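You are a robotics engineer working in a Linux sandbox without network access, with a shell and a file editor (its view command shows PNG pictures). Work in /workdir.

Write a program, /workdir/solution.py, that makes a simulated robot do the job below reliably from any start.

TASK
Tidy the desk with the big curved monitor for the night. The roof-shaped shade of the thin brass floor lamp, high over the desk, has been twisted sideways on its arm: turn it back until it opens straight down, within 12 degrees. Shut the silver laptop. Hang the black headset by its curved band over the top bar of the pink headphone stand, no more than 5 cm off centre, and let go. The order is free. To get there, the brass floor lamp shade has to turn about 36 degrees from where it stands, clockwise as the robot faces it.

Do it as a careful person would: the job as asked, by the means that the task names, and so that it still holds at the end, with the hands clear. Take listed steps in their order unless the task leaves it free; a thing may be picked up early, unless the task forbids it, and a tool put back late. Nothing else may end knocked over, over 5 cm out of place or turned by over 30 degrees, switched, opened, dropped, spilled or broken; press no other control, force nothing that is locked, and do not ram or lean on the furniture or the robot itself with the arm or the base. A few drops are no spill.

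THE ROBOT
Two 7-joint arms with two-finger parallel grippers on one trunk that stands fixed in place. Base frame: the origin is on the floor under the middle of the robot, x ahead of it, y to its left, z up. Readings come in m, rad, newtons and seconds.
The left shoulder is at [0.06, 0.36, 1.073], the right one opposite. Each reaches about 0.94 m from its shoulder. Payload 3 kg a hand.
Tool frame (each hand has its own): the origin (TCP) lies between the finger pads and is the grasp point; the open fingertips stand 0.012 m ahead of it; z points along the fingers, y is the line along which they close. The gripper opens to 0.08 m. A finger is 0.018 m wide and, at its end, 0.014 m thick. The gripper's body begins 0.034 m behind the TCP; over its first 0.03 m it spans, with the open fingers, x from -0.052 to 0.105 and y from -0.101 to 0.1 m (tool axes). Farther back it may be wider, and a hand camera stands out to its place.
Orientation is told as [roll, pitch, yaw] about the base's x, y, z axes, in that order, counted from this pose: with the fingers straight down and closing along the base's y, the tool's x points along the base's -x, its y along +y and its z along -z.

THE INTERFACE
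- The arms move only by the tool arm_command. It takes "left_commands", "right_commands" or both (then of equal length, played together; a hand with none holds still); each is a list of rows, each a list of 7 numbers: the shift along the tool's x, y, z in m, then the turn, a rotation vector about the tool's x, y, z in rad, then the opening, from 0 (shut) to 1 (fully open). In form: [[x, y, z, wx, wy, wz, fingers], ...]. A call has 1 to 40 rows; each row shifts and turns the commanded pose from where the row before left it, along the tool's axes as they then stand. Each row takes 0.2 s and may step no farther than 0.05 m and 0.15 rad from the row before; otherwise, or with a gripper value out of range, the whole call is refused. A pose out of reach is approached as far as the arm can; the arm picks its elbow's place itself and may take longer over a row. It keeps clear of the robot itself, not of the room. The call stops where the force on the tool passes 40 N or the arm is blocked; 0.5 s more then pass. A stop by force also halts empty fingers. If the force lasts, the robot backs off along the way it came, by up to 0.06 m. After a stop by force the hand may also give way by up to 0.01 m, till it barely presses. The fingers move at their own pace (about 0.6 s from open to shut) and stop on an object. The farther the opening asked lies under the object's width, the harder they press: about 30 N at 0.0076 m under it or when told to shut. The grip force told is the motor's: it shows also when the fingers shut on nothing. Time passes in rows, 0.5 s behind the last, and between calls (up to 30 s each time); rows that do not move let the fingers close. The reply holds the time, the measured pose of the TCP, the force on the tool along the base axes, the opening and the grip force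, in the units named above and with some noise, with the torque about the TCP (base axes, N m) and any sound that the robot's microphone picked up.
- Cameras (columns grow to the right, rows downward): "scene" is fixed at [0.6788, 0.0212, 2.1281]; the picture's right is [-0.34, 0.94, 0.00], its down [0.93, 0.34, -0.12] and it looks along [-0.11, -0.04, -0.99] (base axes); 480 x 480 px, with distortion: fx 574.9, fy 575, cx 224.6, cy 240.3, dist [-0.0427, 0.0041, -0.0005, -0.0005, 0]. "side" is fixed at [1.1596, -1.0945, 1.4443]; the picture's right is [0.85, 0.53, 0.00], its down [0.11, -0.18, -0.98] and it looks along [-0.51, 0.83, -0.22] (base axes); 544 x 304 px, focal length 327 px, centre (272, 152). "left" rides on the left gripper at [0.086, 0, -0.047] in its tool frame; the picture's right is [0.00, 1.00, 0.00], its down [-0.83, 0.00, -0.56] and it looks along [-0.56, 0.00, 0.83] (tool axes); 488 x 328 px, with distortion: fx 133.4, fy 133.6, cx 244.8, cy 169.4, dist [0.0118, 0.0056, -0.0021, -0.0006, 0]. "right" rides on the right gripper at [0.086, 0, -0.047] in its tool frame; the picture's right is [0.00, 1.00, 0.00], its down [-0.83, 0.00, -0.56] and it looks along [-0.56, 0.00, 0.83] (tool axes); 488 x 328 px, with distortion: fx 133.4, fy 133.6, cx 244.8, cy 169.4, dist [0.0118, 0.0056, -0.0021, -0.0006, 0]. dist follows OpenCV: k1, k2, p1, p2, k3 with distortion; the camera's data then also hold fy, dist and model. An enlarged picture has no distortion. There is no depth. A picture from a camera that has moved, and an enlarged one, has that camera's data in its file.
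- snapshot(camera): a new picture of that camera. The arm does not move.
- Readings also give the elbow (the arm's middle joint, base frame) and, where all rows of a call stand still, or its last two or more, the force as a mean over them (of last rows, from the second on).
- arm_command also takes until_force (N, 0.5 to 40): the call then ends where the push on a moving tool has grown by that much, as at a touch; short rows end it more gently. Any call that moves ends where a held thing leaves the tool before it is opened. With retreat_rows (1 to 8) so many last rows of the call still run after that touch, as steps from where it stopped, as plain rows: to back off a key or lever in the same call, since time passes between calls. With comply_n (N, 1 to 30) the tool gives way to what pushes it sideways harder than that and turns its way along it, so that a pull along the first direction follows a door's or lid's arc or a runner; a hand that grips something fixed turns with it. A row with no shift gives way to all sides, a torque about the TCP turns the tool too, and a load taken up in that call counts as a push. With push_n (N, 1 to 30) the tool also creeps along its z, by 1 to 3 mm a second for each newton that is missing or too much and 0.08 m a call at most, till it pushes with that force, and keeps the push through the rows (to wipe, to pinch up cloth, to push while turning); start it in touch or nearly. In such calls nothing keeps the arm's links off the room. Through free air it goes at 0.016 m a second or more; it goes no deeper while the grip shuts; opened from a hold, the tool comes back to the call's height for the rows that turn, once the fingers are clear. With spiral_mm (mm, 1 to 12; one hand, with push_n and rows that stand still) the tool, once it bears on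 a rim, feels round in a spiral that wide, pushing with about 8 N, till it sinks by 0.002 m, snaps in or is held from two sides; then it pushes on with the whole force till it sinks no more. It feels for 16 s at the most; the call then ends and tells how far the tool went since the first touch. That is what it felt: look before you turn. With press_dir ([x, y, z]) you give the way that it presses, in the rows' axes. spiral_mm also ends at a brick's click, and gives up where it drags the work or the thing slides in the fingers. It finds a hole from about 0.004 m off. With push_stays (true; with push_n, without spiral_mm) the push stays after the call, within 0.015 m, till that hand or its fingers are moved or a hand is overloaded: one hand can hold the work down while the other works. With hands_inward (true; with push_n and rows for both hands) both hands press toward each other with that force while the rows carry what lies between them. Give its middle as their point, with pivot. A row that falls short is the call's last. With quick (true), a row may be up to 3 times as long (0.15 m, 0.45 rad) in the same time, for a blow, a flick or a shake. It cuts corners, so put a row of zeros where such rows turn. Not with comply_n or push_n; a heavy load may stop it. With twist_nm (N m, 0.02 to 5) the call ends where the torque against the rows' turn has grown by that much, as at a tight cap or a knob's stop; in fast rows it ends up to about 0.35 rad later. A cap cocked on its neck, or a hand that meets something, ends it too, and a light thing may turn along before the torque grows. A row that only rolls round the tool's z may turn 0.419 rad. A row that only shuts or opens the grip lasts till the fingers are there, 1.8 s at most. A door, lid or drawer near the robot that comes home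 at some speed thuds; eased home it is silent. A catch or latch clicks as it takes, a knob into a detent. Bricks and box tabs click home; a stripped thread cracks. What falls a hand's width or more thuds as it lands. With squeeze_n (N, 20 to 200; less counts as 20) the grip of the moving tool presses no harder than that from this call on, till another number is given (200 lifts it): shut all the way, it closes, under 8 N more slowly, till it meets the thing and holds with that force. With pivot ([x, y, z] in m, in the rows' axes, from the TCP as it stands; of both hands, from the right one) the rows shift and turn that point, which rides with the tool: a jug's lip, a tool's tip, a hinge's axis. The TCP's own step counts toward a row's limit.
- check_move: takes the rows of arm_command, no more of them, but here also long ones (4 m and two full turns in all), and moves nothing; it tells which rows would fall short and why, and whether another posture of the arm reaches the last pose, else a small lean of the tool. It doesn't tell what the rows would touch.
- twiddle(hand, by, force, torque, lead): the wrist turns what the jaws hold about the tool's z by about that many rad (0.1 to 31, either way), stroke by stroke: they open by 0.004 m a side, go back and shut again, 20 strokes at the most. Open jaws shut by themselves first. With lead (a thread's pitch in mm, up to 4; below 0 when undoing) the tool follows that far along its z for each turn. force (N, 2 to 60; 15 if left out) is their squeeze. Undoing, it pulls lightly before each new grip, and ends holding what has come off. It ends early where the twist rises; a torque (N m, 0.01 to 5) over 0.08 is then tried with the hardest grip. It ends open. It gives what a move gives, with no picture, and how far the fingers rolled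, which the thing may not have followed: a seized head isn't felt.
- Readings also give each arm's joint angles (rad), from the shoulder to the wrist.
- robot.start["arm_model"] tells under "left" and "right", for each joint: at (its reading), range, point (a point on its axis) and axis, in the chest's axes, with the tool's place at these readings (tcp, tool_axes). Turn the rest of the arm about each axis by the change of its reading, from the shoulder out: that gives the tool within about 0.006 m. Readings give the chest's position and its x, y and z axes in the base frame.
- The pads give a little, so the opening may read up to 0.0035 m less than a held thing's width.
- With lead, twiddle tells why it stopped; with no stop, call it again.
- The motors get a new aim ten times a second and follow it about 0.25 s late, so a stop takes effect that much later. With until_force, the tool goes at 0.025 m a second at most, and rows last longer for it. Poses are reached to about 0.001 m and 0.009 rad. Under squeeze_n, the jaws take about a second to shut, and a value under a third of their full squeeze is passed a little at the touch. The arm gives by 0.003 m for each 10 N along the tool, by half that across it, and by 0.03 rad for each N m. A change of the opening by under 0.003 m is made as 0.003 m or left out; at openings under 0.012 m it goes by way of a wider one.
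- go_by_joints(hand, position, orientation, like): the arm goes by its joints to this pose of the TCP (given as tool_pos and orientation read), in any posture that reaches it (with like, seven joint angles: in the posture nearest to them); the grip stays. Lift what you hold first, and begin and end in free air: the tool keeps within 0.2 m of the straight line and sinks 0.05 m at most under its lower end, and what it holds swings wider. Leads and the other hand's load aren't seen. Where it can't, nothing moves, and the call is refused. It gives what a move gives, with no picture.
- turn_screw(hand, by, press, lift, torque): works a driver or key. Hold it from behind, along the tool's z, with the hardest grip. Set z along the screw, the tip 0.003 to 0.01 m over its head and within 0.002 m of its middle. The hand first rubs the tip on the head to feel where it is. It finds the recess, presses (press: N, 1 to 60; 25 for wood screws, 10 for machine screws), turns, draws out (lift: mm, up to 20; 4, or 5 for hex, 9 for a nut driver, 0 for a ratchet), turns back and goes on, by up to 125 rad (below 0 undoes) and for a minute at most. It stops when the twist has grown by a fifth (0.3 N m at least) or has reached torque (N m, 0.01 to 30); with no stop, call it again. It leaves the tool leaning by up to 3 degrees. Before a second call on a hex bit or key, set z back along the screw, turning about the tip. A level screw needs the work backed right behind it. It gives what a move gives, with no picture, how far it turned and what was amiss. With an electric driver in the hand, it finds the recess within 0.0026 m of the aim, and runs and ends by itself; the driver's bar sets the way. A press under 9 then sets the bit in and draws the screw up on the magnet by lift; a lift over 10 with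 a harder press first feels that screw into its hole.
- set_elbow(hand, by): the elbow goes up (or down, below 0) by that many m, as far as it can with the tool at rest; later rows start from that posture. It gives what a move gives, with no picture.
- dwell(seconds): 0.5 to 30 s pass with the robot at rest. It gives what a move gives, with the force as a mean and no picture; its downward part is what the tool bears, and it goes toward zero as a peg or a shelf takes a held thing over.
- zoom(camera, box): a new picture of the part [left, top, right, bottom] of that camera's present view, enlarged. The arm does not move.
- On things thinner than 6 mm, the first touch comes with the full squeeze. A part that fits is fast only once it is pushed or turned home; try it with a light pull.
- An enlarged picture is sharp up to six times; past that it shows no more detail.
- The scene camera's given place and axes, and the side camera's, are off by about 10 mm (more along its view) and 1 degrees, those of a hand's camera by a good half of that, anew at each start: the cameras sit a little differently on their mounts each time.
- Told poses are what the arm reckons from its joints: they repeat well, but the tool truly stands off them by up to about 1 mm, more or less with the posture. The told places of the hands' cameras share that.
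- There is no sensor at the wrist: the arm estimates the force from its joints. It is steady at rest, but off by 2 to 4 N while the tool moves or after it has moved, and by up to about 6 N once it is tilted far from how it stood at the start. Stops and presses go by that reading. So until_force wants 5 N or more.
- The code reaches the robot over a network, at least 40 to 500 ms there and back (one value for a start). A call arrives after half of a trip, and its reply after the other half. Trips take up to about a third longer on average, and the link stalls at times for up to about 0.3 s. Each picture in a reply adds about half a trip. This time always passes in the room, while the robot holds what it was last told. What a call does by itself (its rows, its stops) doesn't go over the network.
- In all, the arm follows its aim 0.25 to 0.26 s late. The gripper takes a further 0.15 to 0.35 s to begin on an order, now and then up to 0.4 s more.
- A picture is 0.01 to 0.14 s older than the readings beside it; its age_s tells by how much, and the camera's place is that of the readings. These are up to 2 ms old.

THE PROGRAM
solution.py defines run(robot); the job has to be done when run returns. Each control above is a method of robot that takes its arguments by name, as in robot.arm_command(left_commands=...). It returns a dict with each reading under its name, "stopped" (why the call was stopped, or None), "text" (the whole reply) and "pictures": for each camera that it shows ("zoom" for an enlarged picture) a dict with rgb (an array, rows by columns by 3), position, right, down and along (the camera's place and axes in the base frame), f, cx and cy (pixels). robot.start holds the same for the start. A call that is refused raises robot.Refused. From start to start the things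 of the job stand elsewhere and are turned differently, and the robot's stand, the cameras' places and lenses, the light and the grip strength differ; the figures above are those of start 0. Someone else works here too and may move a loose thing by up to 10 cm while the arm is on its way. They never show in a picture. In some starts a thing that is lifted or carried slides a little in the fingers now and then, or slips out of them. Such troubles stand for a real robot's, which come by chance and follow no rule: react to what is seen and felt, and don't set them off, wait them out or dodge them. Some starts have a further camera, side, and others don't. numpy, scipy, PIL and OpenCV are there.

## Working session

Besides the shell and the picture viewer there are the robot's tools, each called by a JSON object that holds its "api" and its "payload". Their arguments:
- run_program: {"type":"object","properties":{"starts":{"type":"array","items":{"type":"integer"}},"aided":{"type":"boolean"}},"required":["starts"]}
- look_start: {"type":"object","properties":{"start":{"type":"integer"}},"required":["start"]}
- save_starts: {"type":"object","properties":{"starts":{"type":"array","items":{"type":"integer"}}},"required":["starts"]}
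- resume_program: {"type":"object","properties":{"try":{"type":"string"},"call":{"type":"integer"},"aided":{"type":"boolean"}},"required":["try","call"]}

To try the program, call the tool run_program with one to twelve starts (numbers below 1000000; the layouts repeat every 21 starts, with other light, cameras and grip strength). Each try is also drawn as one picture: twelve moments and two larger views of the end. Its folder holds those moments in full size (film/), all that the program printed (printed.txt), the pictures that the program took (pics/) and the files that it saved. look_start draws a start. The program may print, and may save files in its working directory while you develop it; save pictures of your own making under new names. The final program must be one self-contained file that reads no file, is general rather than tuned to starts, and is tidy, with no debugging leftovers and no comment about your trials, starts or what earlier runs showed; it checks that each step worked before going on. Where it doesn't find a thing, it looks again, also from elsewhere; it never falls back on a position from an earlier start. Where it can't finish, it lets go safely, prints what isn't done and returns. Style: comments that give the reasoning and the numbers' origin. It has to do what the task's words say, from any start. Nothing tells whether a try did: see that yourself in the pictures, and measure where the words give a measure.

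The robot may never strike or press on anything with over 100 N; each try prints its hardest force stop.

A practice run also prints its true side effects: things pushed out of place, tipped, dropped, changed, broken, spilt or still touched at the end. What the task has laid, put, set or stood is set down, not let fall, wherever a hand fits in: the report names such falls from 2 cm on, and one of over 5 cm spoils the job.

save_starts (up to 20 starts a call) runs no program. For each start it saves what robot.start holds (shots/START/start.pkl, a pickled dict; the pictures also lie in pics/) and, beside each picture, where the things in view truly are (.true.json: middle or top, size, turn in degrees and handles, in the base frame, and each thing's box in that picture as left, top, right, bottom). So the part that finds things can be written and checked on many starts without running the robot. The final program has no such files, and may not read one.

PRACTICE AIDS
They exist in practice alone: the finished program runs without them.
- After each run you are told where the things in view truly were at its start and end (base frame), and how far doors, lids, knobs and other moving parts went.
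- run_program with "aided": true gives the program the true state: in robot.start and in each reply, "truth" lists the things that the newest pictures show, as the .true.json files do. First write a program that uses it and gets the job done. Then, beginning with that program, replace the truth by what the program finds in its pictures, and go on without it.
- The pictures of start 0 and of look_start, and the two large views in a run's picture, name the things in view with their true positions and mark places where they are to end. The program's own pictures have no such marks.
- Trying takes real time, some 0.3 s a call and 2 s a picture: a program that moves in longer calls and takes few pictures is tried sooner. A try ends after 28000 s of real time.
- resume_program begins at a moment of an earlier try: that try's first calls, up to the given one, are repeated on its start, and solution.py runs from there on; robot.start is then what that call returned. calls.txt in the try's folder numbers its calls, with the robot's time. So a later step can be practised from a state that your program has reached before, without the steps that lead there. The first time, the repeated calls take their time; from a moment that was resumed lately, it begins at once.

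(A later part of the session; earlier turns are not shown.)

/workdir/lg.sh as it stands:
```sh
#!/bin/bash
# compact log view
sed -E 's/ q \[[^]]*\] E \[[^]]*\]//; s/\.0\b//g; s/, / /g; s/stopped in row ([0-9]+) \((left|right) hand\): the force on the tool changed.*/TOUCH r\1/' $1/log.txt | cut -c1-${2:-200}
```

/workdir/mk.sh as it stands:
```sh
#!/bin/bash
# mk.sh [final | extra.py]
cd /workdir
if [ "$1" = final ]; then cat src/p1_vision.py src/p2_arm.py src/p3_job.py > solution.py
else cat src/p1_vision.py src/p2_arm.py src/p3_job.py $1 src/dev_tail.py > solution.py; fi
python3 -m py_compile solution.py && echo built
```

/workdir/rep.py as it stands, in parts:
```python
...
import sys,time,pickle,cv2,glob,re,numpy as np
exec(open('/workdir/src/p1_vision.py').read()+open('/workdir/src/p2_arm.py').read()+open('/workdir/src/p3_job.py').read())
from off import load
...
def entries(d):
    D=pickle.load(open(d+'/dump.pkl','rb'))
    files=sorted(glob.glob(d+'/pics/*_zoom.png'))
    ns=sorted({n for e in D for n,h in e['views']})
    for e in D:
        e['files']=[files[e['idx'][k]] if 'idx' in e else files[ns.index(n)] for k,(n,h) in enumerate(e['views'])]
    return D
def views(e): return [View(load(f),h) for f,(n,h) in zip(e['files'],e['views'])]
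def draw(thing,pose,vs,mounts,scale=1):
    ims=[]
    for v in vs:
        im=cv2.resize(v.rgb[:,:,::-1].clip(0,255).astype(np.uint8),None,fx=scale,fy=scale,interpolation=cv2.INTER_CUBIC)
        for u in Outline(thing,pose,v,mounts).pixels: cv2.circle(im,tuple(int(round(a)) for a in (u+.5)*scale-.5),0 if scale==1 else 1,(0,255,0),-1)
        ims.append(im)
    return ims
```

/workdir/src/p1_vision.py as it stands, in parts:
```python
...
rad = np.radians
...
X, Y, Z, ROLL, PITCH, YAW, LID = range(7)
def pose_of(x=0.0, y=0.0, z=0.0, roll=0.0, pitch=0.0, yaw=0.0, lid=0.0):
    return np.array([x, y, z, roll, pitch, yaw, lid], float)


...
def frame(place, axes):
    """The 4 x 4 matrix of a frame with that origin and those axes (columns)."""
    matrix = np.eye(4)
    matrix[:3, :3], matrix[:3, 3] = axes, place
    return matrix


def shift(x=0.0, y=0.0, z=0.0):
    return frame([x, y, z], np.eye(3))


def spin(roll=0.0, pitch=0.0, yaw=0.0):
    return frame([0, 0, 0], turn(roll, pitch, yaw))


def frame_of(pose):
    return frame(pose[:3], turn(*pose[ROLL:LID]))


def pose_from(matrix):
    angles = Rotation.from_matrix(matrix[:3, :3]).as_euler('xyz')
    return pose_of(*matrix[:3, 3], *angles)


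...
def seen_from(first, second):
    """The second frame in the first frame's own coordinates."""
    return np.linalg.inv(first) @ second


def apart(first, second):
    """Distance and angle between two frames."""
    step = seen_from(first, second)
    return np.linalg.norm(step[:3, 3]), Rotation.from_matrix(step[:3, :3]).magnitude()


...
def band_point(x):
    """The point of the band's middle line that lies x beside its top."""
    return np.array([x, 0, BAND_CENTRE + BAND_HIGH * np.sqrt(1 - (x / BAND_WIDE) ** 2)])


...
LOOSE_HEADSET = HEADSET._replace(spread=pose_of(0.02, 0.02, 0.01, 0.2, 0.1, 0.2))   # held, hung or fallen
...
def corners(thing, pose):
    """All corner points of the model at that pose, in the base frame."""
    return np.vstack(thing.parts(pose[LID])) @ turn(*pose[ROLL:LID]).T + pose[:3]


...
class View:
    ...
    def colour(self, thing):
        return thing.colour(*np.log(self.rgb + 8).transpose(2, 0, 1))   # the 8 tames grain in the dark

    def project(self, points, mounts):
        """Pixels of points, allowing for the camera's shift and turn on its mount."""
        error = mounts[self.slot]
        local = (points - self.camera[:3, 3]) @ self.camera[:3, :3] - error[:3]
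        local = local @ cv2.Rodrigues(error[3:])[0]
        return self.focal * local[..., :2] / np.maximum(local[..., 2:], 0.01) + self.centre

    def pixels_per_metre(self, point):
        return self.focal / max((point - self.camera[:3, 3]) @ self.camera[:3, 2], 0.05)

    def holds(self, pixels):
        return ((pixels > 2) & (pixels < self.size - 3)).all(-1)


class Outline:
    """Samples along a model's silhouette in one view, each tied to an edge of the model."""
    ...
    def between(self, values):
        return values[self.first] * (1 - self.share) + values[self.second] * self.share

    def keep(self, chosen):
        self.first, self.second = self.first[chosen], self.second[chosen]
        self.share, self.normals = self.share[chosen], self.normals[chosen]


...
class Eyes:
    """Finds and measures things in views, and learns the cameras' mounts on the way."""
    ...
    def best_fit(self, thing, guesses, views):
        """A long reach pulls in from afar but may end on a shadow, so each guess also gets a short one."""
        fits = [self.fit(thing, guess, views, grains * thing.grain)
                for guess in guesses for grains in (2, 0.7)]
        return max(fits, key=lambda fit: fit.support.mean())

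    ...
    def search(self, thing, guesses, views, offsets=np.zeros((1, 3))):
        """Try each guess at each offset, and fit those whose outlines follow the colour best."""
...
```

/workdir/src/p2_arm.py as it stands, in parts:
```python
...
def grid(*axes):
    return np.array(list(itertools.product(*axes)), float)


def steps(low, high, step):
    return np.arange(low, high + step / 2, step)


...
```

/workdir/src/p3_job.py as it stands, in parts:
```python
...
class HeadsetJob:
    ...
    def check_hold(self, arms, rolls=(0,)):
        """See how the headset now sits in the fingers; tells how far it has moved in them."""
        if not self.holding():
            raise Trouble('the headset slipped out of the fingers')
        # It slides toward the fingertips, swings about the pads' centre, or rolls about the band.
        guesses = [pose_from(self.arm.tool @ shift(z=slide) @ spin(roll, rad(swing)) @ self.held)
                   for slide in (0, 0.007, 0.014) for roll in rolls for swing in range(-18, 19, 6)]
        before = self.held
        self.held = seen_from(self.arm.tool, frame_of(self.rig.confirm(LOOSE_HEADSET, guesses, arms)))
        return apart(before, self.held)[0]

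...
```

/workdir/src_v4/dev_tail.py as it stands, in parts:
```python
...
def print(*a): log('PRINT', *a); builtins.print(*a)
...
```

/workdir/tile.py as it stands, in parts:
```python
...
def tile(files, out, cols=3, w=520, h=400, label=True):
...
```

{"api": "run_program", "payload": {"starts": [168,180,181,182,183,184,185,186,187,188], "aided": true}}

```text
start 168: the program ran to its end; ended at 302 s after 163 calls; force stops 0; side effects: none; picture: runs/032_start168/film.png
truly, at the start (base frame, m): brass floor lamp shade middle [0.711, 0.067, 1.32], turned to -36.0 degrees (shut -40.0, open 40.0); silver laptop lid middle [0.786, -0.242, 0.844], turned to 104.1 degrees (shut 0.0, open 130.0); headset middle [0.417, 0.048, 0.813], turned -9.0 degrees; headphone stand middle [0.528, 0.22, 0.812], turned -90.0 degrees
truly, at the end (base frame, m): brass floor lamp shade middle [0.71, 0.06, 1.322], turned to -0.6 degrees (shut -40.0, open 40.0); silver laptop lid middle [0.66, -0.175, 0.739], turned to -0.0 degrees (shut 0.0, open 130.0); headset middle [0.538, 0.22, 0.828], turned 90.0 degrees; headphone stand middle [0.528, 0.22, 0.812], turned -90.0 degrees
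truly, parts that move: brass floor lamp shade turns from -40 (shut) to 40 (open) degrees: -36 at the start, -36 to -0.6 on the way, -0.6 at the end; silver laptop lid turns from 0 (shut) to 130 (open) degrees: 104.1 at the start, -0 to 104.3 on the way, -0 at the end; silver laptop power button slides from 0 (shut) to 2 (open) mm: -0 at the start, -0 to -0 on the way, -0 at the end; mist diffuser lid turns from 0 (shut) to 100 (open) degrees: -0 at the start, -0 to -0 on the way, -0 at the end; brass floor lamp switch turns from -12 (shut) to 12 (open) degrees: -12 at the start, -12 to -12 on the way, -12 at the end; mist diffuser mist button slides from 0 (shut) to 2 (open) mm: -0 at the start, -0 to -0 on the way, -0 at the end
Hanging the headset: PRACTICE DROP t=0.92 at [-0.036 -0.143  0.071] yaw -8 roll 8 -> [0.464, -0.068, 0.748] tilt 104
Done.

start 180: the program ran to its end; ended at 321 s after 164 calls; force stops 0; side effects: none; picture: runs/032_start180/film.png
truly, at the start (base frame, m): brass floor lamp shade middle [0.611, -0.033, 1.32], turned to -36.0 degrees (shut -40.0, open 40.0); silver laptop lid middle [0.685, -0.342, 0.844], turned to 104.1 degrees (shut 0.0, open 130.0); headset middle [0.313, -0.146, 0.813], turned -1.0 degrees; headphone stand middle [0.428, 0.12, 0.812], turned -90.0 degrees; brass floor lamp switch middle [0.741, -0.04, 1.337], turned to -12.0 degrees (shut -12.0, open 12.0)
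truly, at the end (base frame, m): brass floor lamp shade middle [0.609, -0.041, 1.322], turned to -0.2 degrees (shut -40.0, open 40.0); silver laptop lid middle [0.56, -0.275, 0.739], turned to -0.0 degrees (shut 0.0, open 130.0); headset middle [0.438, 0.119, 0.828], turned 90.0 degrees; headphone stand middle [0.428, 0.12, 0.812], turned -90.0 degrees
truly, parts that move: brass floor lamp shade turns from -40 (shut) to 40 (open) degrees: -36 at the start, -36.7 to -0.2 on the way, -0.2 at the end; silver laptop lid turns from 0 (shut) to 130 (open) degrees: 104.1 at the start, -0 to 104.1 on the way, -0 at the end; brass floor lamp switch turns from -12 (shut) to 12 (open) degrees: -12 at the start, -12 to -12 on the way, -12 at the end; silver laptop power button slides from 0 (shut) to 2 (open) mm: -0 at the start, -0 to -0 on the way, -0 at the end; mist diffuser lid turns from 0 (shut) to 100 (open) degrees: -0 at the start, -0 to -0 on the way, -0 at the end; mist diffuser mist button slides from 0 (shut) to 2 (open) mm: -0 at the start, -0 to -0 on the way, -0 at the end
Hanging the headset: PRACTICE DROP t=1.01 at [-0.03  -0.139  0.072] yaw 1 roll 11 -> [0.389, -0.173, 0.748] tilt 104
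Done.

start 181: the program ran to its end; ended at 485 s after 213 calls; force stops 0; side effects: none; picture: runs/032_start181/film.png
truly, at the start (base frame, m): brass floor lamp shade middle [0.611, -0.033, 1.32], turned to -36.0 degrees (shut -40.0, open 40.0); silver laptop lid middle [0.686, -0.342, 0.844], turned to 104.1 degrees (shut 0.0, open 130.0); headset middle [0.317, -0.101, 0.813], turned -177.0 degrees; headphone stand middle [0.428, 0.12, 0.812], turned -90.0 degrees; brass floor lamp switch middle [0.741, -0.04, 1.337], turned to -12.0 degrees (shut -12.0, open 12.0)
truly, at the end (base frame, m): brass floor lamp shade middle [0.61, -0.041, 1.322], turned to -0.3 degrees (shut -40.0, open 40.0); silver laptop lid middle [0.561, -0.276, 0.739], turned to -0.0 degrees (shut 0.0, open 130.0); headset middle [0.437, 0.123, 0.828], turned -91.0 degrees; headphone stand middle [0.427, 0.123, 0.812], turned -90.0 degrees
truly, parts that move: brass floor lamp shade turns from -40 (shut) to 40 (open) degrees: -36 at the start, -36.3 to -0.3 on the way, -0.3 at the end; silver laptop lid turns from 0 (shut) to 130 (open) degrees: 104.1 at the start, -0 to 104.4 on the way, -0 at the end; brass floor lamp switch turns from -12 (shut) to 12 (open) degrees: -12 at the start, -12 to -12 on the way, -12 at the end; silver laptop power button slides from 0 (shut) to 2 (open) mm: -0 at the start, -0 to -0 on the way, -0 at the end; mist diffuser lid turns from 0 (shut) to 100 (open) degrees: -0 at the start, -0 to -0 on the way, -0 at the end; mist diffuser mist button slides from 0 (shut) to 2 (open) mm: -0 at the start, -0 to -0 on the way, -0 at the end
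Hanging the headset: PRACTICE DROP t=0.68 at [-0.053 -0.166  0.067] yaw -28 roll -9 -> [0.429, 0.031, 0.776] tilt 73
Done.

start 182: the program ran to its end; ended at 284 s after 163 calls; force stops 0; side effects: none; picture: runs/032_start182/film.png
truly, at the start (base frame, m): brass floor lamp shade middle [0.711, 0.067, 1.32], turned to -36.0 degrees (shut -40.0, open 40.0); silver laptop lid middle [0.785, -0.242, 0.844], turned to 104.1 degrees (shut 0.0, open 130.0); headset middle [0.424, 0.063, 0.813], turned -4.0 degrees; headphone stand middle [0.528, 0.22, 0.812], turned -90.0 degrees
truly, at the end (base frame, m): brass floor lamp shade middle [0.71, 0.06, 1.322], turned to -0.9 degrees (shut -40.0, open 40.0); silver laptop lid middle [0.66, -0.175, 0.739], turned to -0.0 degrees (shut 0.0, open 130.0); headset middle [0.538, 0.218, 0.828], turned 90.0 degrees; headphone stand middle [0.528, 0.22, 0.812], turned -90.0 degrees
truly, parts that move: brass floor lamp shade turns from -40 (shut) to 40 (open) degrees: -36 at the start, -36.3 to -0.9 on the way, -0.9 at the end; silver laptop lid turns from 0 (shut) to 130 (open) degrees: 104.1 at the start, -0 to 104.3 on the way, -0 at the end; silver laptop power button slides from 0 (shut) to 2 (open) mm: -0 at the start, -0 to -0 on the way, -0 at the end; brass floor lamp switch turns from -12 (shut) to 12 (open) degrees: -12 at the start, -12 to -12 on the way, -12 at the end; mist diffuser lid turns from 0 (shut) to 100 (open) degrees: -0 at the start, -0 to -0 on the way, -0 at the end; mist diffuser mist button slides from 0 (shut) to 2 (open) mm: -0 at the start, -0 to -0 on the way, -0 at the end
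Hanging the headset: PRACTICE DROP t=1.64 at [-0.007 -0.076  0.072] yaw -0 roll 5 -> [0.514, 0.002, 0.749] tilt 105
Done.

start 183: the program ran to its end; ended at 305 s after 164 calls; force stops 0; side effects: none; picture: runs/032_start183/film.png
truly, at the start (base frame, m): brass floor lamp shade middle [0.711, 0.017, 1.32], turned to -36.0 degrees (shut -40.0, open 40.0); silver laptop lid middle [0.785, -0.292, 0.844], turned to 104.1 degrees (shut 0.0, open 130.0); headset middle [0.5, -0.01, 0.813], turned 180.0 degrees; headphone stand middle [0.528, 0.17, 0.812], turned -90.0 degrees
truly, at the end (base frame, m): brass floor lamp shade middle [0.71, 0.01, 1.322], turned to -0.4 degrees (shut -40.0, open 40.0); silver laptop lid middle [0.66, -0.226, 0.739], turned to -0.0 degrees (shut 0.0, open 130.0); headset middle [0.538, 0.169, 0.828], turned -90.0 degrees; headphone stand middle [0.528, 0.17, 0.812], turned -90.0 degrees
truly, parts that move: brass floor lamp shade turns from -40 (shut) to 40 (open) degrees: -36 at the start, -36.1 to -0.4 on the way, -0.4 at the end; silver laptop lid turns from 0 (shut) to 130 (open) degrees: 104.1 at the start, -0 to 104.4 on the way, -0 at the end; brass floor lamp switch turns from -12 (shut) to 12 (open) degrees: -12 at the start, -12 to -12 on the way, -12 at the end; silver laptop power button slides from 0 (shut) to 2 (open) mm: -0 at the start, -0 to -0 on the way, -0 at the end; mist diffuser lid turns from 0 (shut) to 100 (open) degrees: -0 at the start, -0 to -0 on the way, -0 at the end; mist diffuser mist button slides from 0 (shut) to 2 (open) mm: -0 at the start, -0 to -0 on the way, -0 at the end
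Hanging the headset: PRACTICE DROP t=1.09 at [-0.027 -0.131  0.072] yaw 0 roll 10 -> [0.484, -0.117, 0.748] tilt 104
Done.

start 184: the program ran to its end; ended at 402 s after 190 calls; force stops 0; side effects: none; picture: runs/032_start184/film.png
truly, at the start (base frame, m): brass floor lamp shade middle [0.661, 0.017, 1.32], turned to -36.0 degrees (shut -40.0, open 40.0); silver laptop lid middle [0.735, -0.292, 0.844], turned to 104.1 degrees (shut 0.0, open 130.0); headset middle [0.45, -0.01, 0.813], turned 180.0 degrees; headphone stand middle [0.478, 0.17, 0.812], turned -90.0 degrees
truly, at the end (base frame, m): brass floor lamp shade middle [0.66, 0.01, 1.322], turned to -0.7 degrees (shut -40.0, open 40.0); silver laptop lid middle [0.61, -0.225, 0.739], turned to -0.0 degrees (shut 0.0, open 130.0); headset middle [0.488, 0.17, 0.828], turned 90.0 degrees; headphone stand middle [0.478, 0.17, 0.812], turned -90.0 degrees
truly, parts that move: brass floor lamp shade turns from -40 (shut) to 40 (open) degrees: -36 at the start, -36 to -0.7 on the way, -0.7 at the end; silver laptop lid turns from 0 (shut) to 130 (open) degrees: 104.1 at the start, -0 to 104.1 on the way, -0 at the end; brass floor lamp switch turns from -12 (shut) to 12 (open) degrees: -12 at the start, -12 to -12 on the way, -12 at the end; silver laptop power button slides from 0 (shut) to 2 (open) mm: -0 at the start, -0 to -0 on the way, -0 at the end; mist diffuser lid turns from 0 (shut) to 100 (open) degrees: -0 at the start, -0 to -0 on the way, -0 at the end; mist diffuser mist button slides from 0 (shut) to 2 (open) mm: -0 at the start, -0 to -0 on the way, -0 at the end
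Hanging the headset: PRACTICE DROP t=0.11 at [-0.023 -0.175  0.056] yaw -80 roll -11 -> [0.48, 0.004, 0.808] tilt 18
Done.

start 185: the program ran to its end; ended at 266 s after 164 calls; force stops 0; side effects: none; picture: runs/032_start185/film.png
truly, at the start (base frame, m): brass floor lamp shade middle [0.711, 0.017, 1.32], turned to -36.0 degrees (shut -40.0, open 40.0); silver laptop lid middle [0.785, -0.292, 0.844], turned to 104.1 degrees (shut 0.0, open 130.0); headset middle [0.5, -0.01, 0.813], turned 180.0 degrees; headphone stand middle [0.528, 0.17, 0.812], turned -90.0 degrees
truly, at the end (base frame, m): brass floor lamp shade middle [0.711, 0.01, 1.322], turned to -0.1 degrees (shut -40.0, open 40.0); silver laptop lid middle [0.66, -0.225, 0.739], turned to -0.0 degrees (shut 0.0, open 130.0); headset middle [0.538, 0.17, 0.828], turned -91.0 degrees; headphone stand middle [0.527, 0.17, 0.812], turned -90.0 degrees
truly, parts that move: brass floor lamp shade turns from -40 (shut) to 40 (open) degrees: -36 at the start, -36 to -0.1 on the way, -0.1 at the end; silver laptop lid turns from 0 (shut) to 130 (open) degrees: 104.1 at the start, -0 to 104.1 on the way, -0 at the end; brass floor lamp switch turns from -12 (shut) to 12 (open) degrees: -12 at the start, -12 to -12 on the way, -12 at the end; silver laptop power button slides from 0 (shut) to 2 (open) mm: -0 at the start, -0 to -0 on the way, -0 at the end; mist diffuser lid turns from 0 (shut) to 100 (open) degrees: -0 at the start, -0 to -0 on the way, -0 at the end; mist diffuser mist button slides from 0 (shut) to 2 (open) mm: -0 at the start, -0 to -0 on the way, -0 at the end
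Hanging the headset: PRACTICE DROP t=1.87 at [ 0.001 -0.053  0.072] yaw -0 roll -15 -> [0.524, 0.128, 0.811] tilt 14
Done.

start 186: the program ran to its end; ended at 346 s after 165 calls; force stops 0; side effects: none; picture: runs/032_start186/film.png
truly, at the start (base frame, m): brass floor lamp shade middle [0.661, 0.017, 1.32], turned to -36.0 degrees (shut -40.0, open 40.0); silver laptop lid middle [0.735, -0.292, 0.844], turned to 104.1 degrees (shut 0.0, open 130.0); headset middle [0.45, -0.01, 0.813], turned 180.0 degrees; headphone stand middle [0.478, 0.17, 0.812], turned -90.0 degrees
truly, at the end (base frame, m): brass floor lamp shade middle [0.66, 0.01, 1.322], turned to -0.7 degrees (shut -40.0, open 40.0); silver laptop lid middle [0.61, -0.225, 0.739], turned to -0.0 degrees (shut 0.0, open 130.0); headset middle [0.488, 0.17, 0.828], turned -90.0 degrees; headphone stand middle [0.478, 0.17, 0.812], turned -90.0 degrees
truly, parts that move: brass floor lamp shade turns from -40 (shut) to 40 (open) degrees: -36 at the start, -36 to -0.7 on the way, -0.7 at the end; silver laptop lid turns from 0 (shut) to 130 (open) degrees: 104.1 at the start, -0 to 104.1 on the way, -0 at the end; brass floor lamp switch turns from -12 (shut) to 12 (open) degrees: -12 at the start, -12 to -12 on the way, -12 at the end; silver laptop power button slides from 0 (shut) to 2 (open) mm: -0 at the start, -0 to -0 on the way, -0 at the end; mist diffuser lid turns from 0 (shut) to 100 (open) degrees: -0 at the start, -0 to -0 on the way, -0 at the end; mist diffuser mist button slides from 0 (shut) to 2 (open) mm: -0 at the start, -0 to -0 on the way, -0 at the end
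Hanging the headset: PRACTICE DROP t=1.69 at [-0.005 -0.071  0.072] yaw 0 roll 6 -> [0.459, -0.036, 0.749] tilt 105
Done.

start 187: the program ran to its end; ended at 332 s after 164 calls; force stops 0; side effects: none; picture: runs/032_start187/film.png
truly, at the start (base frame, m): brass floor lamp shade middle [0.661, 0.017, 1.32], turned to -36.0 degrees (shut -40.0, open 40.0); silver laptop lid middle [0.735, -0.292, 0.844], turned to 104.1 degrees (shut 0.0, open 130.0); headset middle [0.45, -0.01, 0.813], turned 180.0 degrees; headphone stand middle [0.478, 0.17, 0.812], turned -90.0 degrees
truly, at the end (base frame, m): brass floor lamp shade middle [0.66, 0.009, 1.322], turned to -0.5 degrees (shut -40.0, open 40.0); silver laptop lid middle [0.61, -0.225, 0.739], turned to -0.0 degrees (shut 0.0, open 130.0); headset middle [0.488, 0.17, 0.828], turned -90.0 degrees; headphone stand middle [0.478, 0.17, 0.812], turned -90.0 degrees
truly, parts that move: brass floor lamp shade turns from -40 (shut) to 40 (open) degrees: -36 at the start, -36.2 to -0.5 on the way, -0.5 at the end; silver laptop lid turns from 0 (shut) to 130 (open) degrees: 104.1 at the start, -0 to 104.4 on the way, -0 at the end; brass floor lamp switch turns from -12 (shut) to 12 (open) degrees: -12 at the start, -12 to -12 on the way, -12 at the end; silver laptop power button slides from 0 (shut) to 2 (open) mm: -0 at the start, -0 to -0 on the way, -0 at the end; mist diffuser lid turns from 0 (shut) to 100 (open) degrees: -0 at the start, -0 to -0 on the way, -0 at the end; mist diffuser mist button slides from 0 (shut) to 2 (open) mm: -0 at the start, -0 to -0 on the way, -0 at the end
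Hanging the headset: PRACTICE DROP t=1.89 at [ 0.002 -0.051  0.072] yaw 0 roll 11 -> [0.472, -0.017, 0.749] tilt 105
Done.

start 188: the program ran to its end; ended at 438 s after 222 calls; force stops 0; side effects: none; picture: runs/032_start188/film.png
truly, at the start (base frame, m): brass floor lamp shade middle [0.661, 0.017, 1.32], turned to -36.0 degrees (shut -40.0, open 40.0); silver laptop lid middle [0.735, -0.292, 0.844], turned to 104.1 degrees (shut 0.0, open 130.0); headset middle [0.45, -0.01, 0.813], turned 180.0 degrees; headphone stand middle [0.478, 0.17, 0.812], turned -90.0 degrees
truly, at the end (base frame, m): brass floor lamp shade middle [0.66, 0.01, 1.322], turned to -0.1 degrees (shut -40.0, open 40.0); silver laptop lid middle [0.61, -0.225, 0.739], turned to -0.0 degrees (shut 0.0, open 130.0); headset middle [0.489, 0.17, 0.828], turned 89.0 degrees; headphone stand middle [0.478, 0.17, 0.812], turned -90.0 degrees
truly, parts that move: brass floor lamp shade turns from -40 (shut) to 40 (open) degrees: -36 at the start, -36 to -0.1 on the way, -0.1 at the end; silver laptop lid turns from 0 (shut) to 130 (open) degrees: 104.1 at the start, -0 to 104.2 on the way, -0 at the end; brass floor lamp switch turns from -12 (shut) to 12 (open) degrees: -12 at the start, -12 to -12 on the way, -12 at the end; mist diffuser lid turns from 0 (shut) to 100 (open) degrees: -0 at the start, -0 to -0 on the way, -0 at the end; silver laptop power button slides from 0 (shut) to 2 (open) mm: -0 at the start, -0 to -0 on the way, -0 at the end; mist diffuser mist button slides from 0 (shut) to 2 (open) mm: -0 at the start, -0 to -0 on the way, -0 at the end
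Hanging the headset: PRACTICE DROP t=0.29 at [-0.022 -0.169  0.06 ] yaw -64 roll -4 -> [0.48, -0.007, 0.811] tilt 12
Hanging the headset: the headset is no longer where it was
Done.
```

```bash
cd /workdir && ./lg.sh runs/032_start188 190 | awk '/PRACTICE/{f=1} f' | grep -v "STAND" | sed -E 's/mounts.*//' | sed -n 6,62p; echo ------; ./lg.sh runs/032_start181 170 | awk '/PRACTICE/{f=1} f' | grep  "^FIT LOOSE\|^FIT HEAD\|TOUCH\|PRINT\|squeeze\|SHORT" | sed -E 's/mounts.*//' | head -30
```

```text
  #48 L 9 {} t 70 [0.3008 0.2198 1.3499] [0 0 0] F [1.5 -0.7 0] gap 0.0799  
SEARCH HEADSET [49 50] [0.48 0.39] err [-57.6 -19.5 36.2 -8.8 -0.1 0.5 0] ('tilt' 71) pose [499.7 8.6 761.8 -8.8 -0.1 112.5 0] 3.0s
SEARCH LOOSE_HEADSET [49 50] [0.91 0.89] err [-2.4 2.4 -2.5 71 0 -0 0] ('tilt' 71) pose [502.9 9.4 757 71 0 112 0] 16.9s
  #51 L 10 {} t 92.6 [0.4145 0.0148 1.0448] [0 -10 -0] F [0.1 1.4 0.4] gap 0.0799  
  #53 L 13 {} t 95.9 [0.4881 0.1477 1.036] [0 -14 -70] F [1.4 -0.2 0.5] gap 0.0799  
FIT LOOSE_HEADSET [52 54] [0.78 0.71] err [0.8 1.7 -0.8 70.2 -0.2 -0.7 0] ('tilt' 71) moved [3.2 -0.1 0.9 -0.8 -0.2 -0.6 0] 
  #55 L 10 {} t 98.7 [0.2992 0.2196 1.3489] [-0 -0 0] F [-0.2 -0.2 -1.7] gap 0.0799  
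  #56 L 18 {} t 103.2 [0.5265 -0.0496 0.9577] [1 0 21] F [0.1 0.2 -0.2] gap 0.0597  
  #57 L 1 {} t 104 [0.5304 -0.0515 0.9605] [0 -0 21] F [0.4 0.5 -0.9] gap 0.0597  
  #58 L 37 {'until_force': 8} t 112.1 [0.5303 -0.0519 0.7789] [-0 -0 21] F [1.2 0.3 0.8] gap 0.0597  
  #59 L 1 {'squeeze_n': 20} t 114.1 [0.5304 -0.0521 0.7792] [-0 -0 21] F [1 0.2 0.9] gap 0.034  
    truth headset [0.55 0.025 0.776] -> [0.426 -0.064 0.778] -169 69
  #60 L 40 {'until_force': 15} t 123.4 [0.3932 -0.1364 0.779] [-0 0 12] F [0.1 -0.3 0.3] gap 0.034  
  #61 L 40 {'until_force': 15} t 131.9 [0.3523 -0.0927 0.7798] [-0 0 -32] F [0.8 -0.2 0.4] gap 0.034  
  #62 L 40 {'until_force': 15} t 140.5 [0.3532 -0.0324 0.7793] [-0 0 -75] F [-0.3 0.8 -0.2] gap 0.034  
  #63 L 13 {'until_force': 15} t 143.7 [0.3645 -0.0143 0.7793] [-0 0 -90] F [1.3 0 0.5] gap 0.034  
    truth headset [0.429 -0.062 0.778] -> [0.428 -0.11 0.748] -90 104
  #64 L 1 {} t 144.8 [0.3635 -0.0149 0.7792] [0 -0 -90] F [0.9 -0.4 -0.2] gap 0.05  
  #65 L 10 {} t 147.4 [0.3632 -0.014 0.9612] [0 -0 -90] F [1.1 0.5 -0.4] gap 0.05  
  #66 L 12 {} t 150.4 [0.3006 0.2187 1.3498] [-0 0 0] F [1.2 1.2 -0.9] gap 0.0799  
  #67 L 0 {'hand': 'left' 'position': [0.3 0.22 1.35] 'orientation': [0 0 0] 'like': [0.672 -0.74 -0.072 2 -0.052 1.88 0.604]} t 156.2 [0.2994 0.2205 1.3505] [-0 0 0] F [0.3 0.6 1.4] gap 0.0
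  #70 L 8 {} t 159.9 [0.3849 0.1077 1.0759] [0 -11 35] F [1.1 1.9 -0.6] gap 0.0799  
  #72 L 5 {} t 161.6 [0.4165 0.1736 1.0931] [-0 -0 -0] F [1.2 0.4 -0.1] gap 0.0799  
  #74 L 9 {} t 164 [0.4417 0.2693 1.0603] [0 -11 -70] F [1 0.9 -1.2] gap 0.0799  
  #76 L 9 {} t 167.9 [0.3002 0.2201 1.3501] [0 -0 0] F [1 0.2 -1.2] gap 0.0799  
SEARCH HEADSET [77 78] [0.53 0.39] err [-3.1 55.7 64.7 -4.6 -0.1 0.4 0] ('tilt' 104) pose [425.1 -58.4 761.9 -4.6 -0.1 0.4 0] 2.5s
SEARCH LOOSE_HEADSET [77 78] [0.82 0.95] err [-2.5 2.9 0.5 106.4 -0.7 0.4 0] ('tilt' 104) pose [425 -58.2 762.9 106.4 -0.7 0.4 0] 17.2s
  #79 L 12 {} t 191.6 [0.3878 -0.1055 1.0669] [0 6 -0] F [-0.1 -0.3 0.9] gap 0.0799  
  #81 L 9 {} t 194.8 [0.4042 -0.0521 1.0626] [-0 2 -70] F [0.3 -0.1 0.2] gap 0.0799  
FIT LOOSE_HEADSET [80 82] [0.7  0.73] err [0.6 2.4 -3.8 107.1 0.2 -0.2 0] ('tilt' 104) moved [3.9 -0.7 -3.7 0.7 0.9 -0.6 0] 
  #83 L 9 {} t 197.6 [0.4288 -0.1879 0.9603] [0 -0 0] F [1.1 -0.1 0.2] gap 0.0359  
CONFIRM HEADSET [84] [0.81] err [1.4 4 -6 109.7 0 -0.3 0] ('tilt' 104) pose [429.7 -58 759.2 109.7 0 -0.3 0] 0.1s
  #85 L 3 {} t 199 [0.4295 -0.1845 0.9277] [-0 0 -0] F [1.6 0.3 0] gap 0.0359  
CONFIRM HEADSET [86] [0.77] err [1.3 4.1 -5.6 109.2 -0 -0.3 0] ('tilt' 104) pose [429.6 -57.8 759.1 109.2 -0 -0.3 0] 0.1s
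  #87 L 40 {'until_force': 8} t 207.7 [0.4282 -0.1852 0.7724] [-0 0 0] F [0.8 1.1 -0.4] gap 0.0359  
  #88 L 9 {'until_force': 8} t 210.1 [0.4283 -0.1857 0.7366] [-0 0 0] F [0.7 -0.4 1] gap 0.0359  
  #89 L 8 {'until_force': 8} t 212.1 [0.4287 -0.1856 0.7321] [0 -0 0] F [0.4 -0.1 0.8] gap 0.0359 TOUCH r7
  #90 L 1 {} t 212.8 [0.4286 -0.1857 0.7333] [0 -0 0] F [0.6 -0.5 -0.2] gap 0.0359  
    truth headset [0.428 -0.11 0.748] -> [0.428 -0.105 0.748] -89 104
  #91 L 1 {'squeeze_n': 20} t 214.6 [0.428 -0.1848 0.7334] [0 -0 0] F [1.3 -0.6 0] gap 0.017  
    truth headset [0.428 -0.105 0.748] -> [0.431 -0.071 0.827] 91 28
  #92 L 19 {} t 219.1 [0.4306 -0.1092 0.9046] [0 0 0] F [0.8 0.5 -2.8] gap 0.0162  
CONFIRM LOOSE_HEADSET [93] [0.37] err [1.4 -3 -4.1 34.1 -0.1 -0.8 0] ('tilt' 28) pose [431.4 -45.4 779.7 34.1 -0.1 0.2 0] 0.4s
  #94 L 1 {} t 220.6 [0.4305 -0.1092 0.9042] [0 0 0] F [0.9 0.5 -3.3] gap 0.0162  
    truth headset [0.43 -0.071 0.826] -> [0.431 -0.072 0.805] 91 28
  #95 L 40 {'until_force': 6} t 223.8 [0.4306 -0.1097 0.8834] [0 -0 0] F [0.6 -0.7 -1] gap 0.0162 TOUCH r13
  #96 L 1 {} t 225.2 [0.4307 -0.1098 0.8835] [0 -0 0] F [0.8 -0.8 0.9] gap 0.0221  
    truth headset [0.431 -0.07 0.805] -> [0.431 -0.066 0.806] 91 24
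  #97 L 1 {} t 226.4 [0.4306 -0.1098 0.8834] [0 -0 0] F [0.6 -0.8 0.8] gap 0.0381  
  #98 L 4 {} t 227.8 [0.4306 -0.109 0.9593] [0 -0 0] F [0.7 0 -1.7] gap 0.0381  
PRINT Hanging the headset: the headset is no longer where it was
  #99 L 14 {} t 231.3 [0.2986 0.2207 1.3496] [0 -0 0] F [0.2 1 0.3] gap 0.0799  
  #102 L 8 {} t 234.8 [0.3836 0.1067 1.0768] [0 -11 35] F [0.6 1.8 -0.4] gap 0.0799  
  #104 L 5 {} t 236.5 [0.4152 0.1717 1.092] [-0 0 0] F [0.6 0.2 0.4] gap 0.0799  
  #106 L 9 {} t 239.2 [0.4411 0.2687 1.0597] [0 -11 -70] F [-0.5 -0.5 -0.4] gap 0.0799  
  #108 L 9 {} t 243 [0.3005 0.219 1.3497] [0 -0 0] F [0.9 1.1 -0.3] gap 0.0799  
SEARCH HEADSET [109 110] [0.76 0.7 ] err [-4.7 2.9 3.7 19.5 -0.2 0.7 0] ('tilt' 22) pose [425.9 -44 761.6 19.5 -0.2 1.7 0] 2.6s
------
PRINT Hanging the headset: PRACTICE DROP t=0.68 at [-0.053 -0.166  0.067] yaw -28 roll -9 -> [0.429 0.031 0.776] tilt 73
FIT LOOSE_HEADSET [52 54] [0.86 0.57] err [1.6 -1.9 -0.4 72.3 0.9 2.2 0] ('tilt' 73) moved [-1.6 1.3 7 -1.3 -0.7 -0.6 0] 
  #60 R 1 {'squeeze_n': 20} t 131.1 [0.4569 -0.0481 0.7829] [0 -0 55] F [1.4 -0.1 -0.3] gap 0.0341  
FIT LOOSE_HEADSET [78 80] [0.87 0.9 ] err [0.9 -2.2 -1.5 104.1 0.5 -0.1 0] ('tilt' 104) moved [0.1 -0.5 2.9 -0.4 -0.1 -1 0] 
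  #84 R 1 {'squeeze_n': 20} t 212.1 [0.3147 -0.1261 0.7777] [-0 0 90] F [1.1 0.4 -1] gap 0.0341  
FIT LOOSE_HEADSET [103 105] [0.89 0.91] err [1 -1.7 -1.7 104 0.4 -0.5 0] ('tilt' 104) moved [1.1 1.2 2.7 -0.6 -0.3 -1.2 0] 
  #112 L 8 {'until_force': 8} t 290.2 [0.3813 -0.0299 0.7332] [0 0 -1] F [-2.3 -1.1 0.3] gap 0.0356 TOUCH r7
  #114 L 1 {'squeeze_n': 20} t 293.6 [0.3815 -0.0295 0.7343] [0 0 -1] F [-1.3 -0.7 0.2] gap 0.0169  
  #118 L 9 {'until_force': 6} t 303.4 [0.3809 -0.1082 0.8916] [-0 0 -1] F [-2 -2 -0.9] gap 0.0159 TOUCH r9
  #124 L 1 {'squeeze_n': 200} t 313.1 [0.4077 -0.1664 0.8877] [0 0 -2] F [-1.3 -0.7 1.9] gap 0.0161  
  #143 L 7 {'until_force': 6} t 346.5 [0.4666 0.1222 0.903] [1 0 -1] F [-1.3 0 -0.4] gap 0.0161 TOUCH r7
FIT LOOSE_HEADSET [149 151] [0.82 0.88] err [0.4 -1.2 -1.9 0.1 -1.2 -0.1 0] ('tilt' 1) moved [-0.5 -1.4 1.1 0 -1.1 -0.1 0] 
  #164 R 1 {'squeeze_n': 200} t 382.8 [0.7086 -0.3538 0.9399] [7 0 62] F [-5.2 1.4 2.5] gap 0.007  
    SHORT 0.0041 0.008
  #172 R 29 {'until_force': 18} t 411.7 [0.4938 -0.2405 0.7542] [0 0 62] F [-1.1 0.8 3.2] gap 0 TOUCH r22
  #194 L 1 {'squeeze_n': 200} t 449.7 [0.5208 -0.0076 1.2908] [90 -78 -90] F [2.8 0.1 1.6] gap 0.0021  
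FIT LOOSE_HEADSET [210 212] [0.83 0.87] err [0.5 -1.1 -1.7 0.1 -1.2 -0 0] ('tilt' 1) moved [0 0.1 0.3 0 0.1 0.1 0] 
PRINT Done.
```

```bash
cd /workdir && cat > t6.py <<'E'
from rep import *
import itertools
def search2(self, thing, guesses, views, offsets, n):
    slopes = []
    for view in views:
        blur = max(1.0, 0.6 * thing.grain * view.pixels_per_metre(np.mean(guesses, 0)[:3]))
        smooth = cv2.GaussianBlur(view.colour(thing), (0, 0), blur)
        slopes.append(np.dstack(np.gradient(smooth)[::-1]) * blur / thing.contrast)
    ranked = []
    for guess in guesses:
        points, scores = corners(thing, guess), np.zeros(len(offsets))
        for view, slope in zip(views, slopes):
            outline = Outline(thing, guess, view, self.mounts)
            outline.keep(slice(None, None, 1 + len(outline.share) // 60))
            pixels = view.project(outline.between(points) + offsets[:, None], self.mounts)
            cells = np.round(pixels).astype(int).clip(0, view.size - 1)
            drops = -(slope[cells[..., 1], cells[..., 0]] * outline.normals).sum(-1)
            scores += (np.tanh(drops) * view.holds(pixels)).sum(1) / max(len(outline.share), 30)
        ranked.append((scores.max(), guess + pose_of(*offsets[scores.argmax()])))
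    ranked.sort(key=lambda entry: -entry[0])
    return [self.best_fit(thing,[pose],views) for _,pose in ranked[:n]]
for d in sorted(glob.glob('runs/02[6-9]*')+glob.glob('runs/03[02]*')):
    if d.endswith('028_start63'): continue
    for e in entries(d):
        if e['kind']=='confirm' and 'HEADSET' in e['T'] and e['support'].mean()<0.66:
            eyes=Eyes(); eyes.mounts,eyes.doubt=e['mounts']; vs=views(e); T=globals()[e['T']]
            fs=search2(eyes,T,e['guesses'],vs,e['offsets'],16)
            b=max(fs,key=lambda f:f.support.mean())
            again=eyes.best_fit(T,[e['pose']],vs)
            print(d[5:],e['views'][0][0],e['T'][:5],len(e['guesses']),e['support'].round(2),(e['pose']*U).round()[:6],'| 16:',b.support.round(2),(b.pose*U).round()[:6],'| again',again.support.round(2),(again.pose*U).round()[:6], 'true tilt', None if e['truth'] is None else round(np.degrees(e['truth'][ROLL])))
E
python3 t6.py
```

```text
026_start49 32 LOOSE 21 [0.65] [355. -42. 774. -12.  -1.  -6.] | 16: [0.7] [355. -42. 776. -12.   1.  -7.] | again [0.69] [355. -42. 776. -12.   1.  -7.] true tilt 12
029_start112 33 LOOSE 21 [0.62] [356. -41. 778. -12.  -0.  -6.] | 16: [0.62] [356. -41. 778. -12.  -0.  -6.] | again [0.61] [356. -41. 778. -12.  -0.  -6.] true tilt 12
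030_start128 25 HEADS 1 [0.07] [398. -68. 762.  -3.   0. -93.] | 16: [0.07] [398. -68. 762.  -3.   0. -93.] | again [0.08] [397. -65. 763.  -4.  -0. -93.] true tilt 0
030_start129 25 HEADS 1 [0.25] [ 332.  -57.  760.   -0.    0. -108.] | 16: [0.25] [ 332.  -57.  760.   -0.    0. -108.] | again [0.37] [ 331.  -56.  759.   -0.    0. -107.] true tilt 0
030_start141 25 HEADS 1 [0.14] [480.   9. 761.   1.  -0. -79.] | 16: [0.14] [480.   9. 761.   1.  -0. -79.] | again [0.2] [485.   7. 761.   2.   0. -72.] true tilt 0
032_start188 93 LOOSE 273 [0.37] [431. -45. 780.  34.  -0.   0.] | 16: [0.37] [431. -45. 780.  34.  -0.   0.] | again [0.4] [431. -46. 780.  33.  -0.   0.] true tilt 28
```

```bash
cd /workdir && cat > t7.py <<'E'
from rep import *
e=[x for x in entries('runs/032_start188') if x['views'][0][0]==93][0]
eyes=Eyes(); eyes.mounts,eyes.doubt=e['mounts']; vs=views(e)
ims=draw(LOOSE_HEADSET,e['pose'],vs,e['mounts'][0])
best=None
for dy in (-0.008,0,0.008):
  for dz in (-0.008,0,0.008):
    for r in (24,28,32):
        f=eyes.best_fit(LOOSE_HEADSET,[e['pose']+pose_of(0,dy,dz,rad(r-34))],vs)
        if best is None or f.support[0]>best.support[0]: best=f
print(best.support,best.pose*U,e['pose']*U)
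ims+=draw(LOOSE_HEADSET,best.pose,vs,best.mounts)
tile(ims,'view/a.png',2,640,440)
f=eyes.search(LOOSE_HEADSET,[e['pose']+pose_of(roll=rad(r)) for r in (-8,-4,0,4,8)],vs,grid(*[steps(-0.008,0.008,0.004)]*3)); print(f.support,f.pose*U)
f=eyes.search(LOOSE_HEADSET,e['guesses'],vs,grid(*[steps(-0.005,0.005,0.005)]*3)); print(f.support,f.pose*U)
E
python3 t7.py
```

```text
[0.8187] [431.1277 -45.5733 780.662   27.658    0.679   -0.1933   0.    ] [431.3904 -45.3882 779.6662  34.129   -0.1338   0.2389   0.    ]
[0.7908] [431.3512 -45.2561 779.5747  27.3726  -0.0743  -0.0977   0.    ]
[0.4876] [431.4763 -41.3888 779.0717  30.3719   0.1629  -3.0106   0.    ]
```

View /workdir/view/a.png

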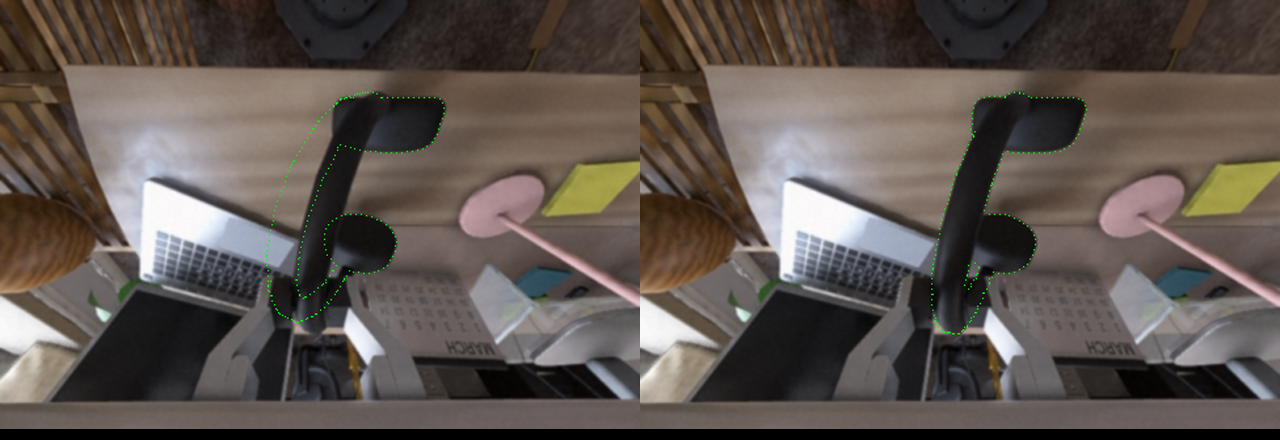

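```bash
cd /workdir && python3 - <<'E'
p='src/p3_job.py'
s=open(p).read()
old=s[s.index("        # It slides toward the fingertips, swings about"):s.index("        before = self.held\n")]
new="""        # The band is midway between the pads, wherever it has slid to on its way to the fingertips.
        # There it may have swung about the pinch, or rolled about its own length.
        along = np.linalg.inv(self.held)[X, 3].clip(-0.05, 0.05)
        x, y, z, _ = self.held @ [*band_point(along), 1]
        guesses = [pose_from(self.arm.tool @ shift(x, 0, depth) @ spin(roll, rad(swing))
                             @ shift(-x, -y, -z) @ self.held)
                   for depth in (-0.002, 0.005, 0.012) for roll in rolls for swing in range(-18, 19, 6)]
"""
s=s.replace(old,new)
open(p,'w').write(s)
E
cat > t8.py <<'E'
from rep import *
from multiprocessing import Pool
cam=frame([0.086,0,-0.047],Rotation.from_matrix(np.array([[0,1,0],[-0.83,0,-0.56],[-0.56,0,0.83]]).T).as_matrix())
def one(d):
    out=[]
    for e in entries(d):
        if e['kind']=='confirm' and e['T']=='LOOSE_HEADSET' and len(e['guesses']) in (21,273):
            eyes=Eyes(); eyes.mounts,eyes.doubt=e['mounts']; vs=views(e)
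            tool=vs[0].camera@np.linalg.inv(cam); held=seen_from(tool,frame_of(e['guesses'][3]))
            rolls=(0,) if len(e['guesses'])==21 else np.linspace(0,e['guesses'][3][ROLL],13)
            along=np.linalg.inv(held)[X,3].clip(-.05,.05); x,y,z,_=held@[*band_point(along),1]
            g=[pose_from(tool@shift(x,0,dp)@spin(r,rad(s))@shift(-x,-y,-z)@held) for dp in (-.002,.005,.012) for r in rolls for s in range(-18,19,6)]
            f=eyes.search(LOOSE_HEADSET,g,vs)
            out.append((d[5:],e['views'][0][0],len(g),e['support'].mean(),f.support.mean(),*apart(frame_of(f.pose),frame_of(e['pose'])),x,y,z))
    return out
R=sum(Pool(2).map(one,sorted(glob.glob('runs/029*')+glob.glob('runs/032*')+glob.glob('runs/027*'))),[])
A=np.array([r[3:] for r in R]); print(len(R),'support old/new',A[:,:2].mean(0),A[:,:2].min(0),'dist',np.percentile(A[:,2],[50,95,100]),'xyz',np.percentile(A[:,4:],[0,50,100],axis=0))
for r in R:
    if abs(r[3]-r[4])>0.08 or r[5]>0.003: print(r[:3],np.round(r[3:],3))
E
python3 t8.py
```

```text
255 support old/new [0.8468 0.8486] [0.3682 0.6171] dist [0.0001 0.0011 0.0039] xyz [[-0.0003 -0.0019 -0.0031]
 [ 0.      0.0005 -0.0001]
 [ 0.0003  0.0026  0.0191]]
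('029_start114', 78, 21) [ 0.841  0.832  0.004  0.013  0.     0.    -0.001]
('032_start188', 93, 273) [0.368 0.792 0.    0.118 0.    0.    0.019]
```

```bash
cd /workdir && rm -rf src_v5 && cp -r src src_v5 && ./mk.sh final && wc -l solution.py && awk 'length>110' solution.py; python3 -m pyflakes solution.py 2>&1 | head; grep -n -i "open(\|pickle\|truth\|trial\|debug\|start [0-9]\|print(" solution.py; python3 - <<'E'
import re,ast
s=open('/workdir/solution.py').read()
t=ast.parse(s)
names=set()
for n in ast.walk(t):
    if isinstance(n,(ast.FunctionDef,ast.ClassDef)): names.add(n.name)
    if isinstance(n,ast.Name) and isinstance(n.ctx,ast.Store): names.add(n.id)
print('used once:',[n for n in names if len(re.findall(r'\b'+n+r'\b',s))<2])
E
md5sum solution.py
```

```text
built
1191 solution.py
python3.13: No module named pyflakes
485:                print(f'The {self.hand} arm keeps its posture: {refusal}')
989:                print('While setting the headset down:', trouble)
1176:            print(f'{name}: {trouble}')
1191:    print('Not done: ' + '; '.join(undone) if undone else 'Done.')
used once: []
846f29b80f4990f7924b91cb6bc6b5a8  solution.py
```

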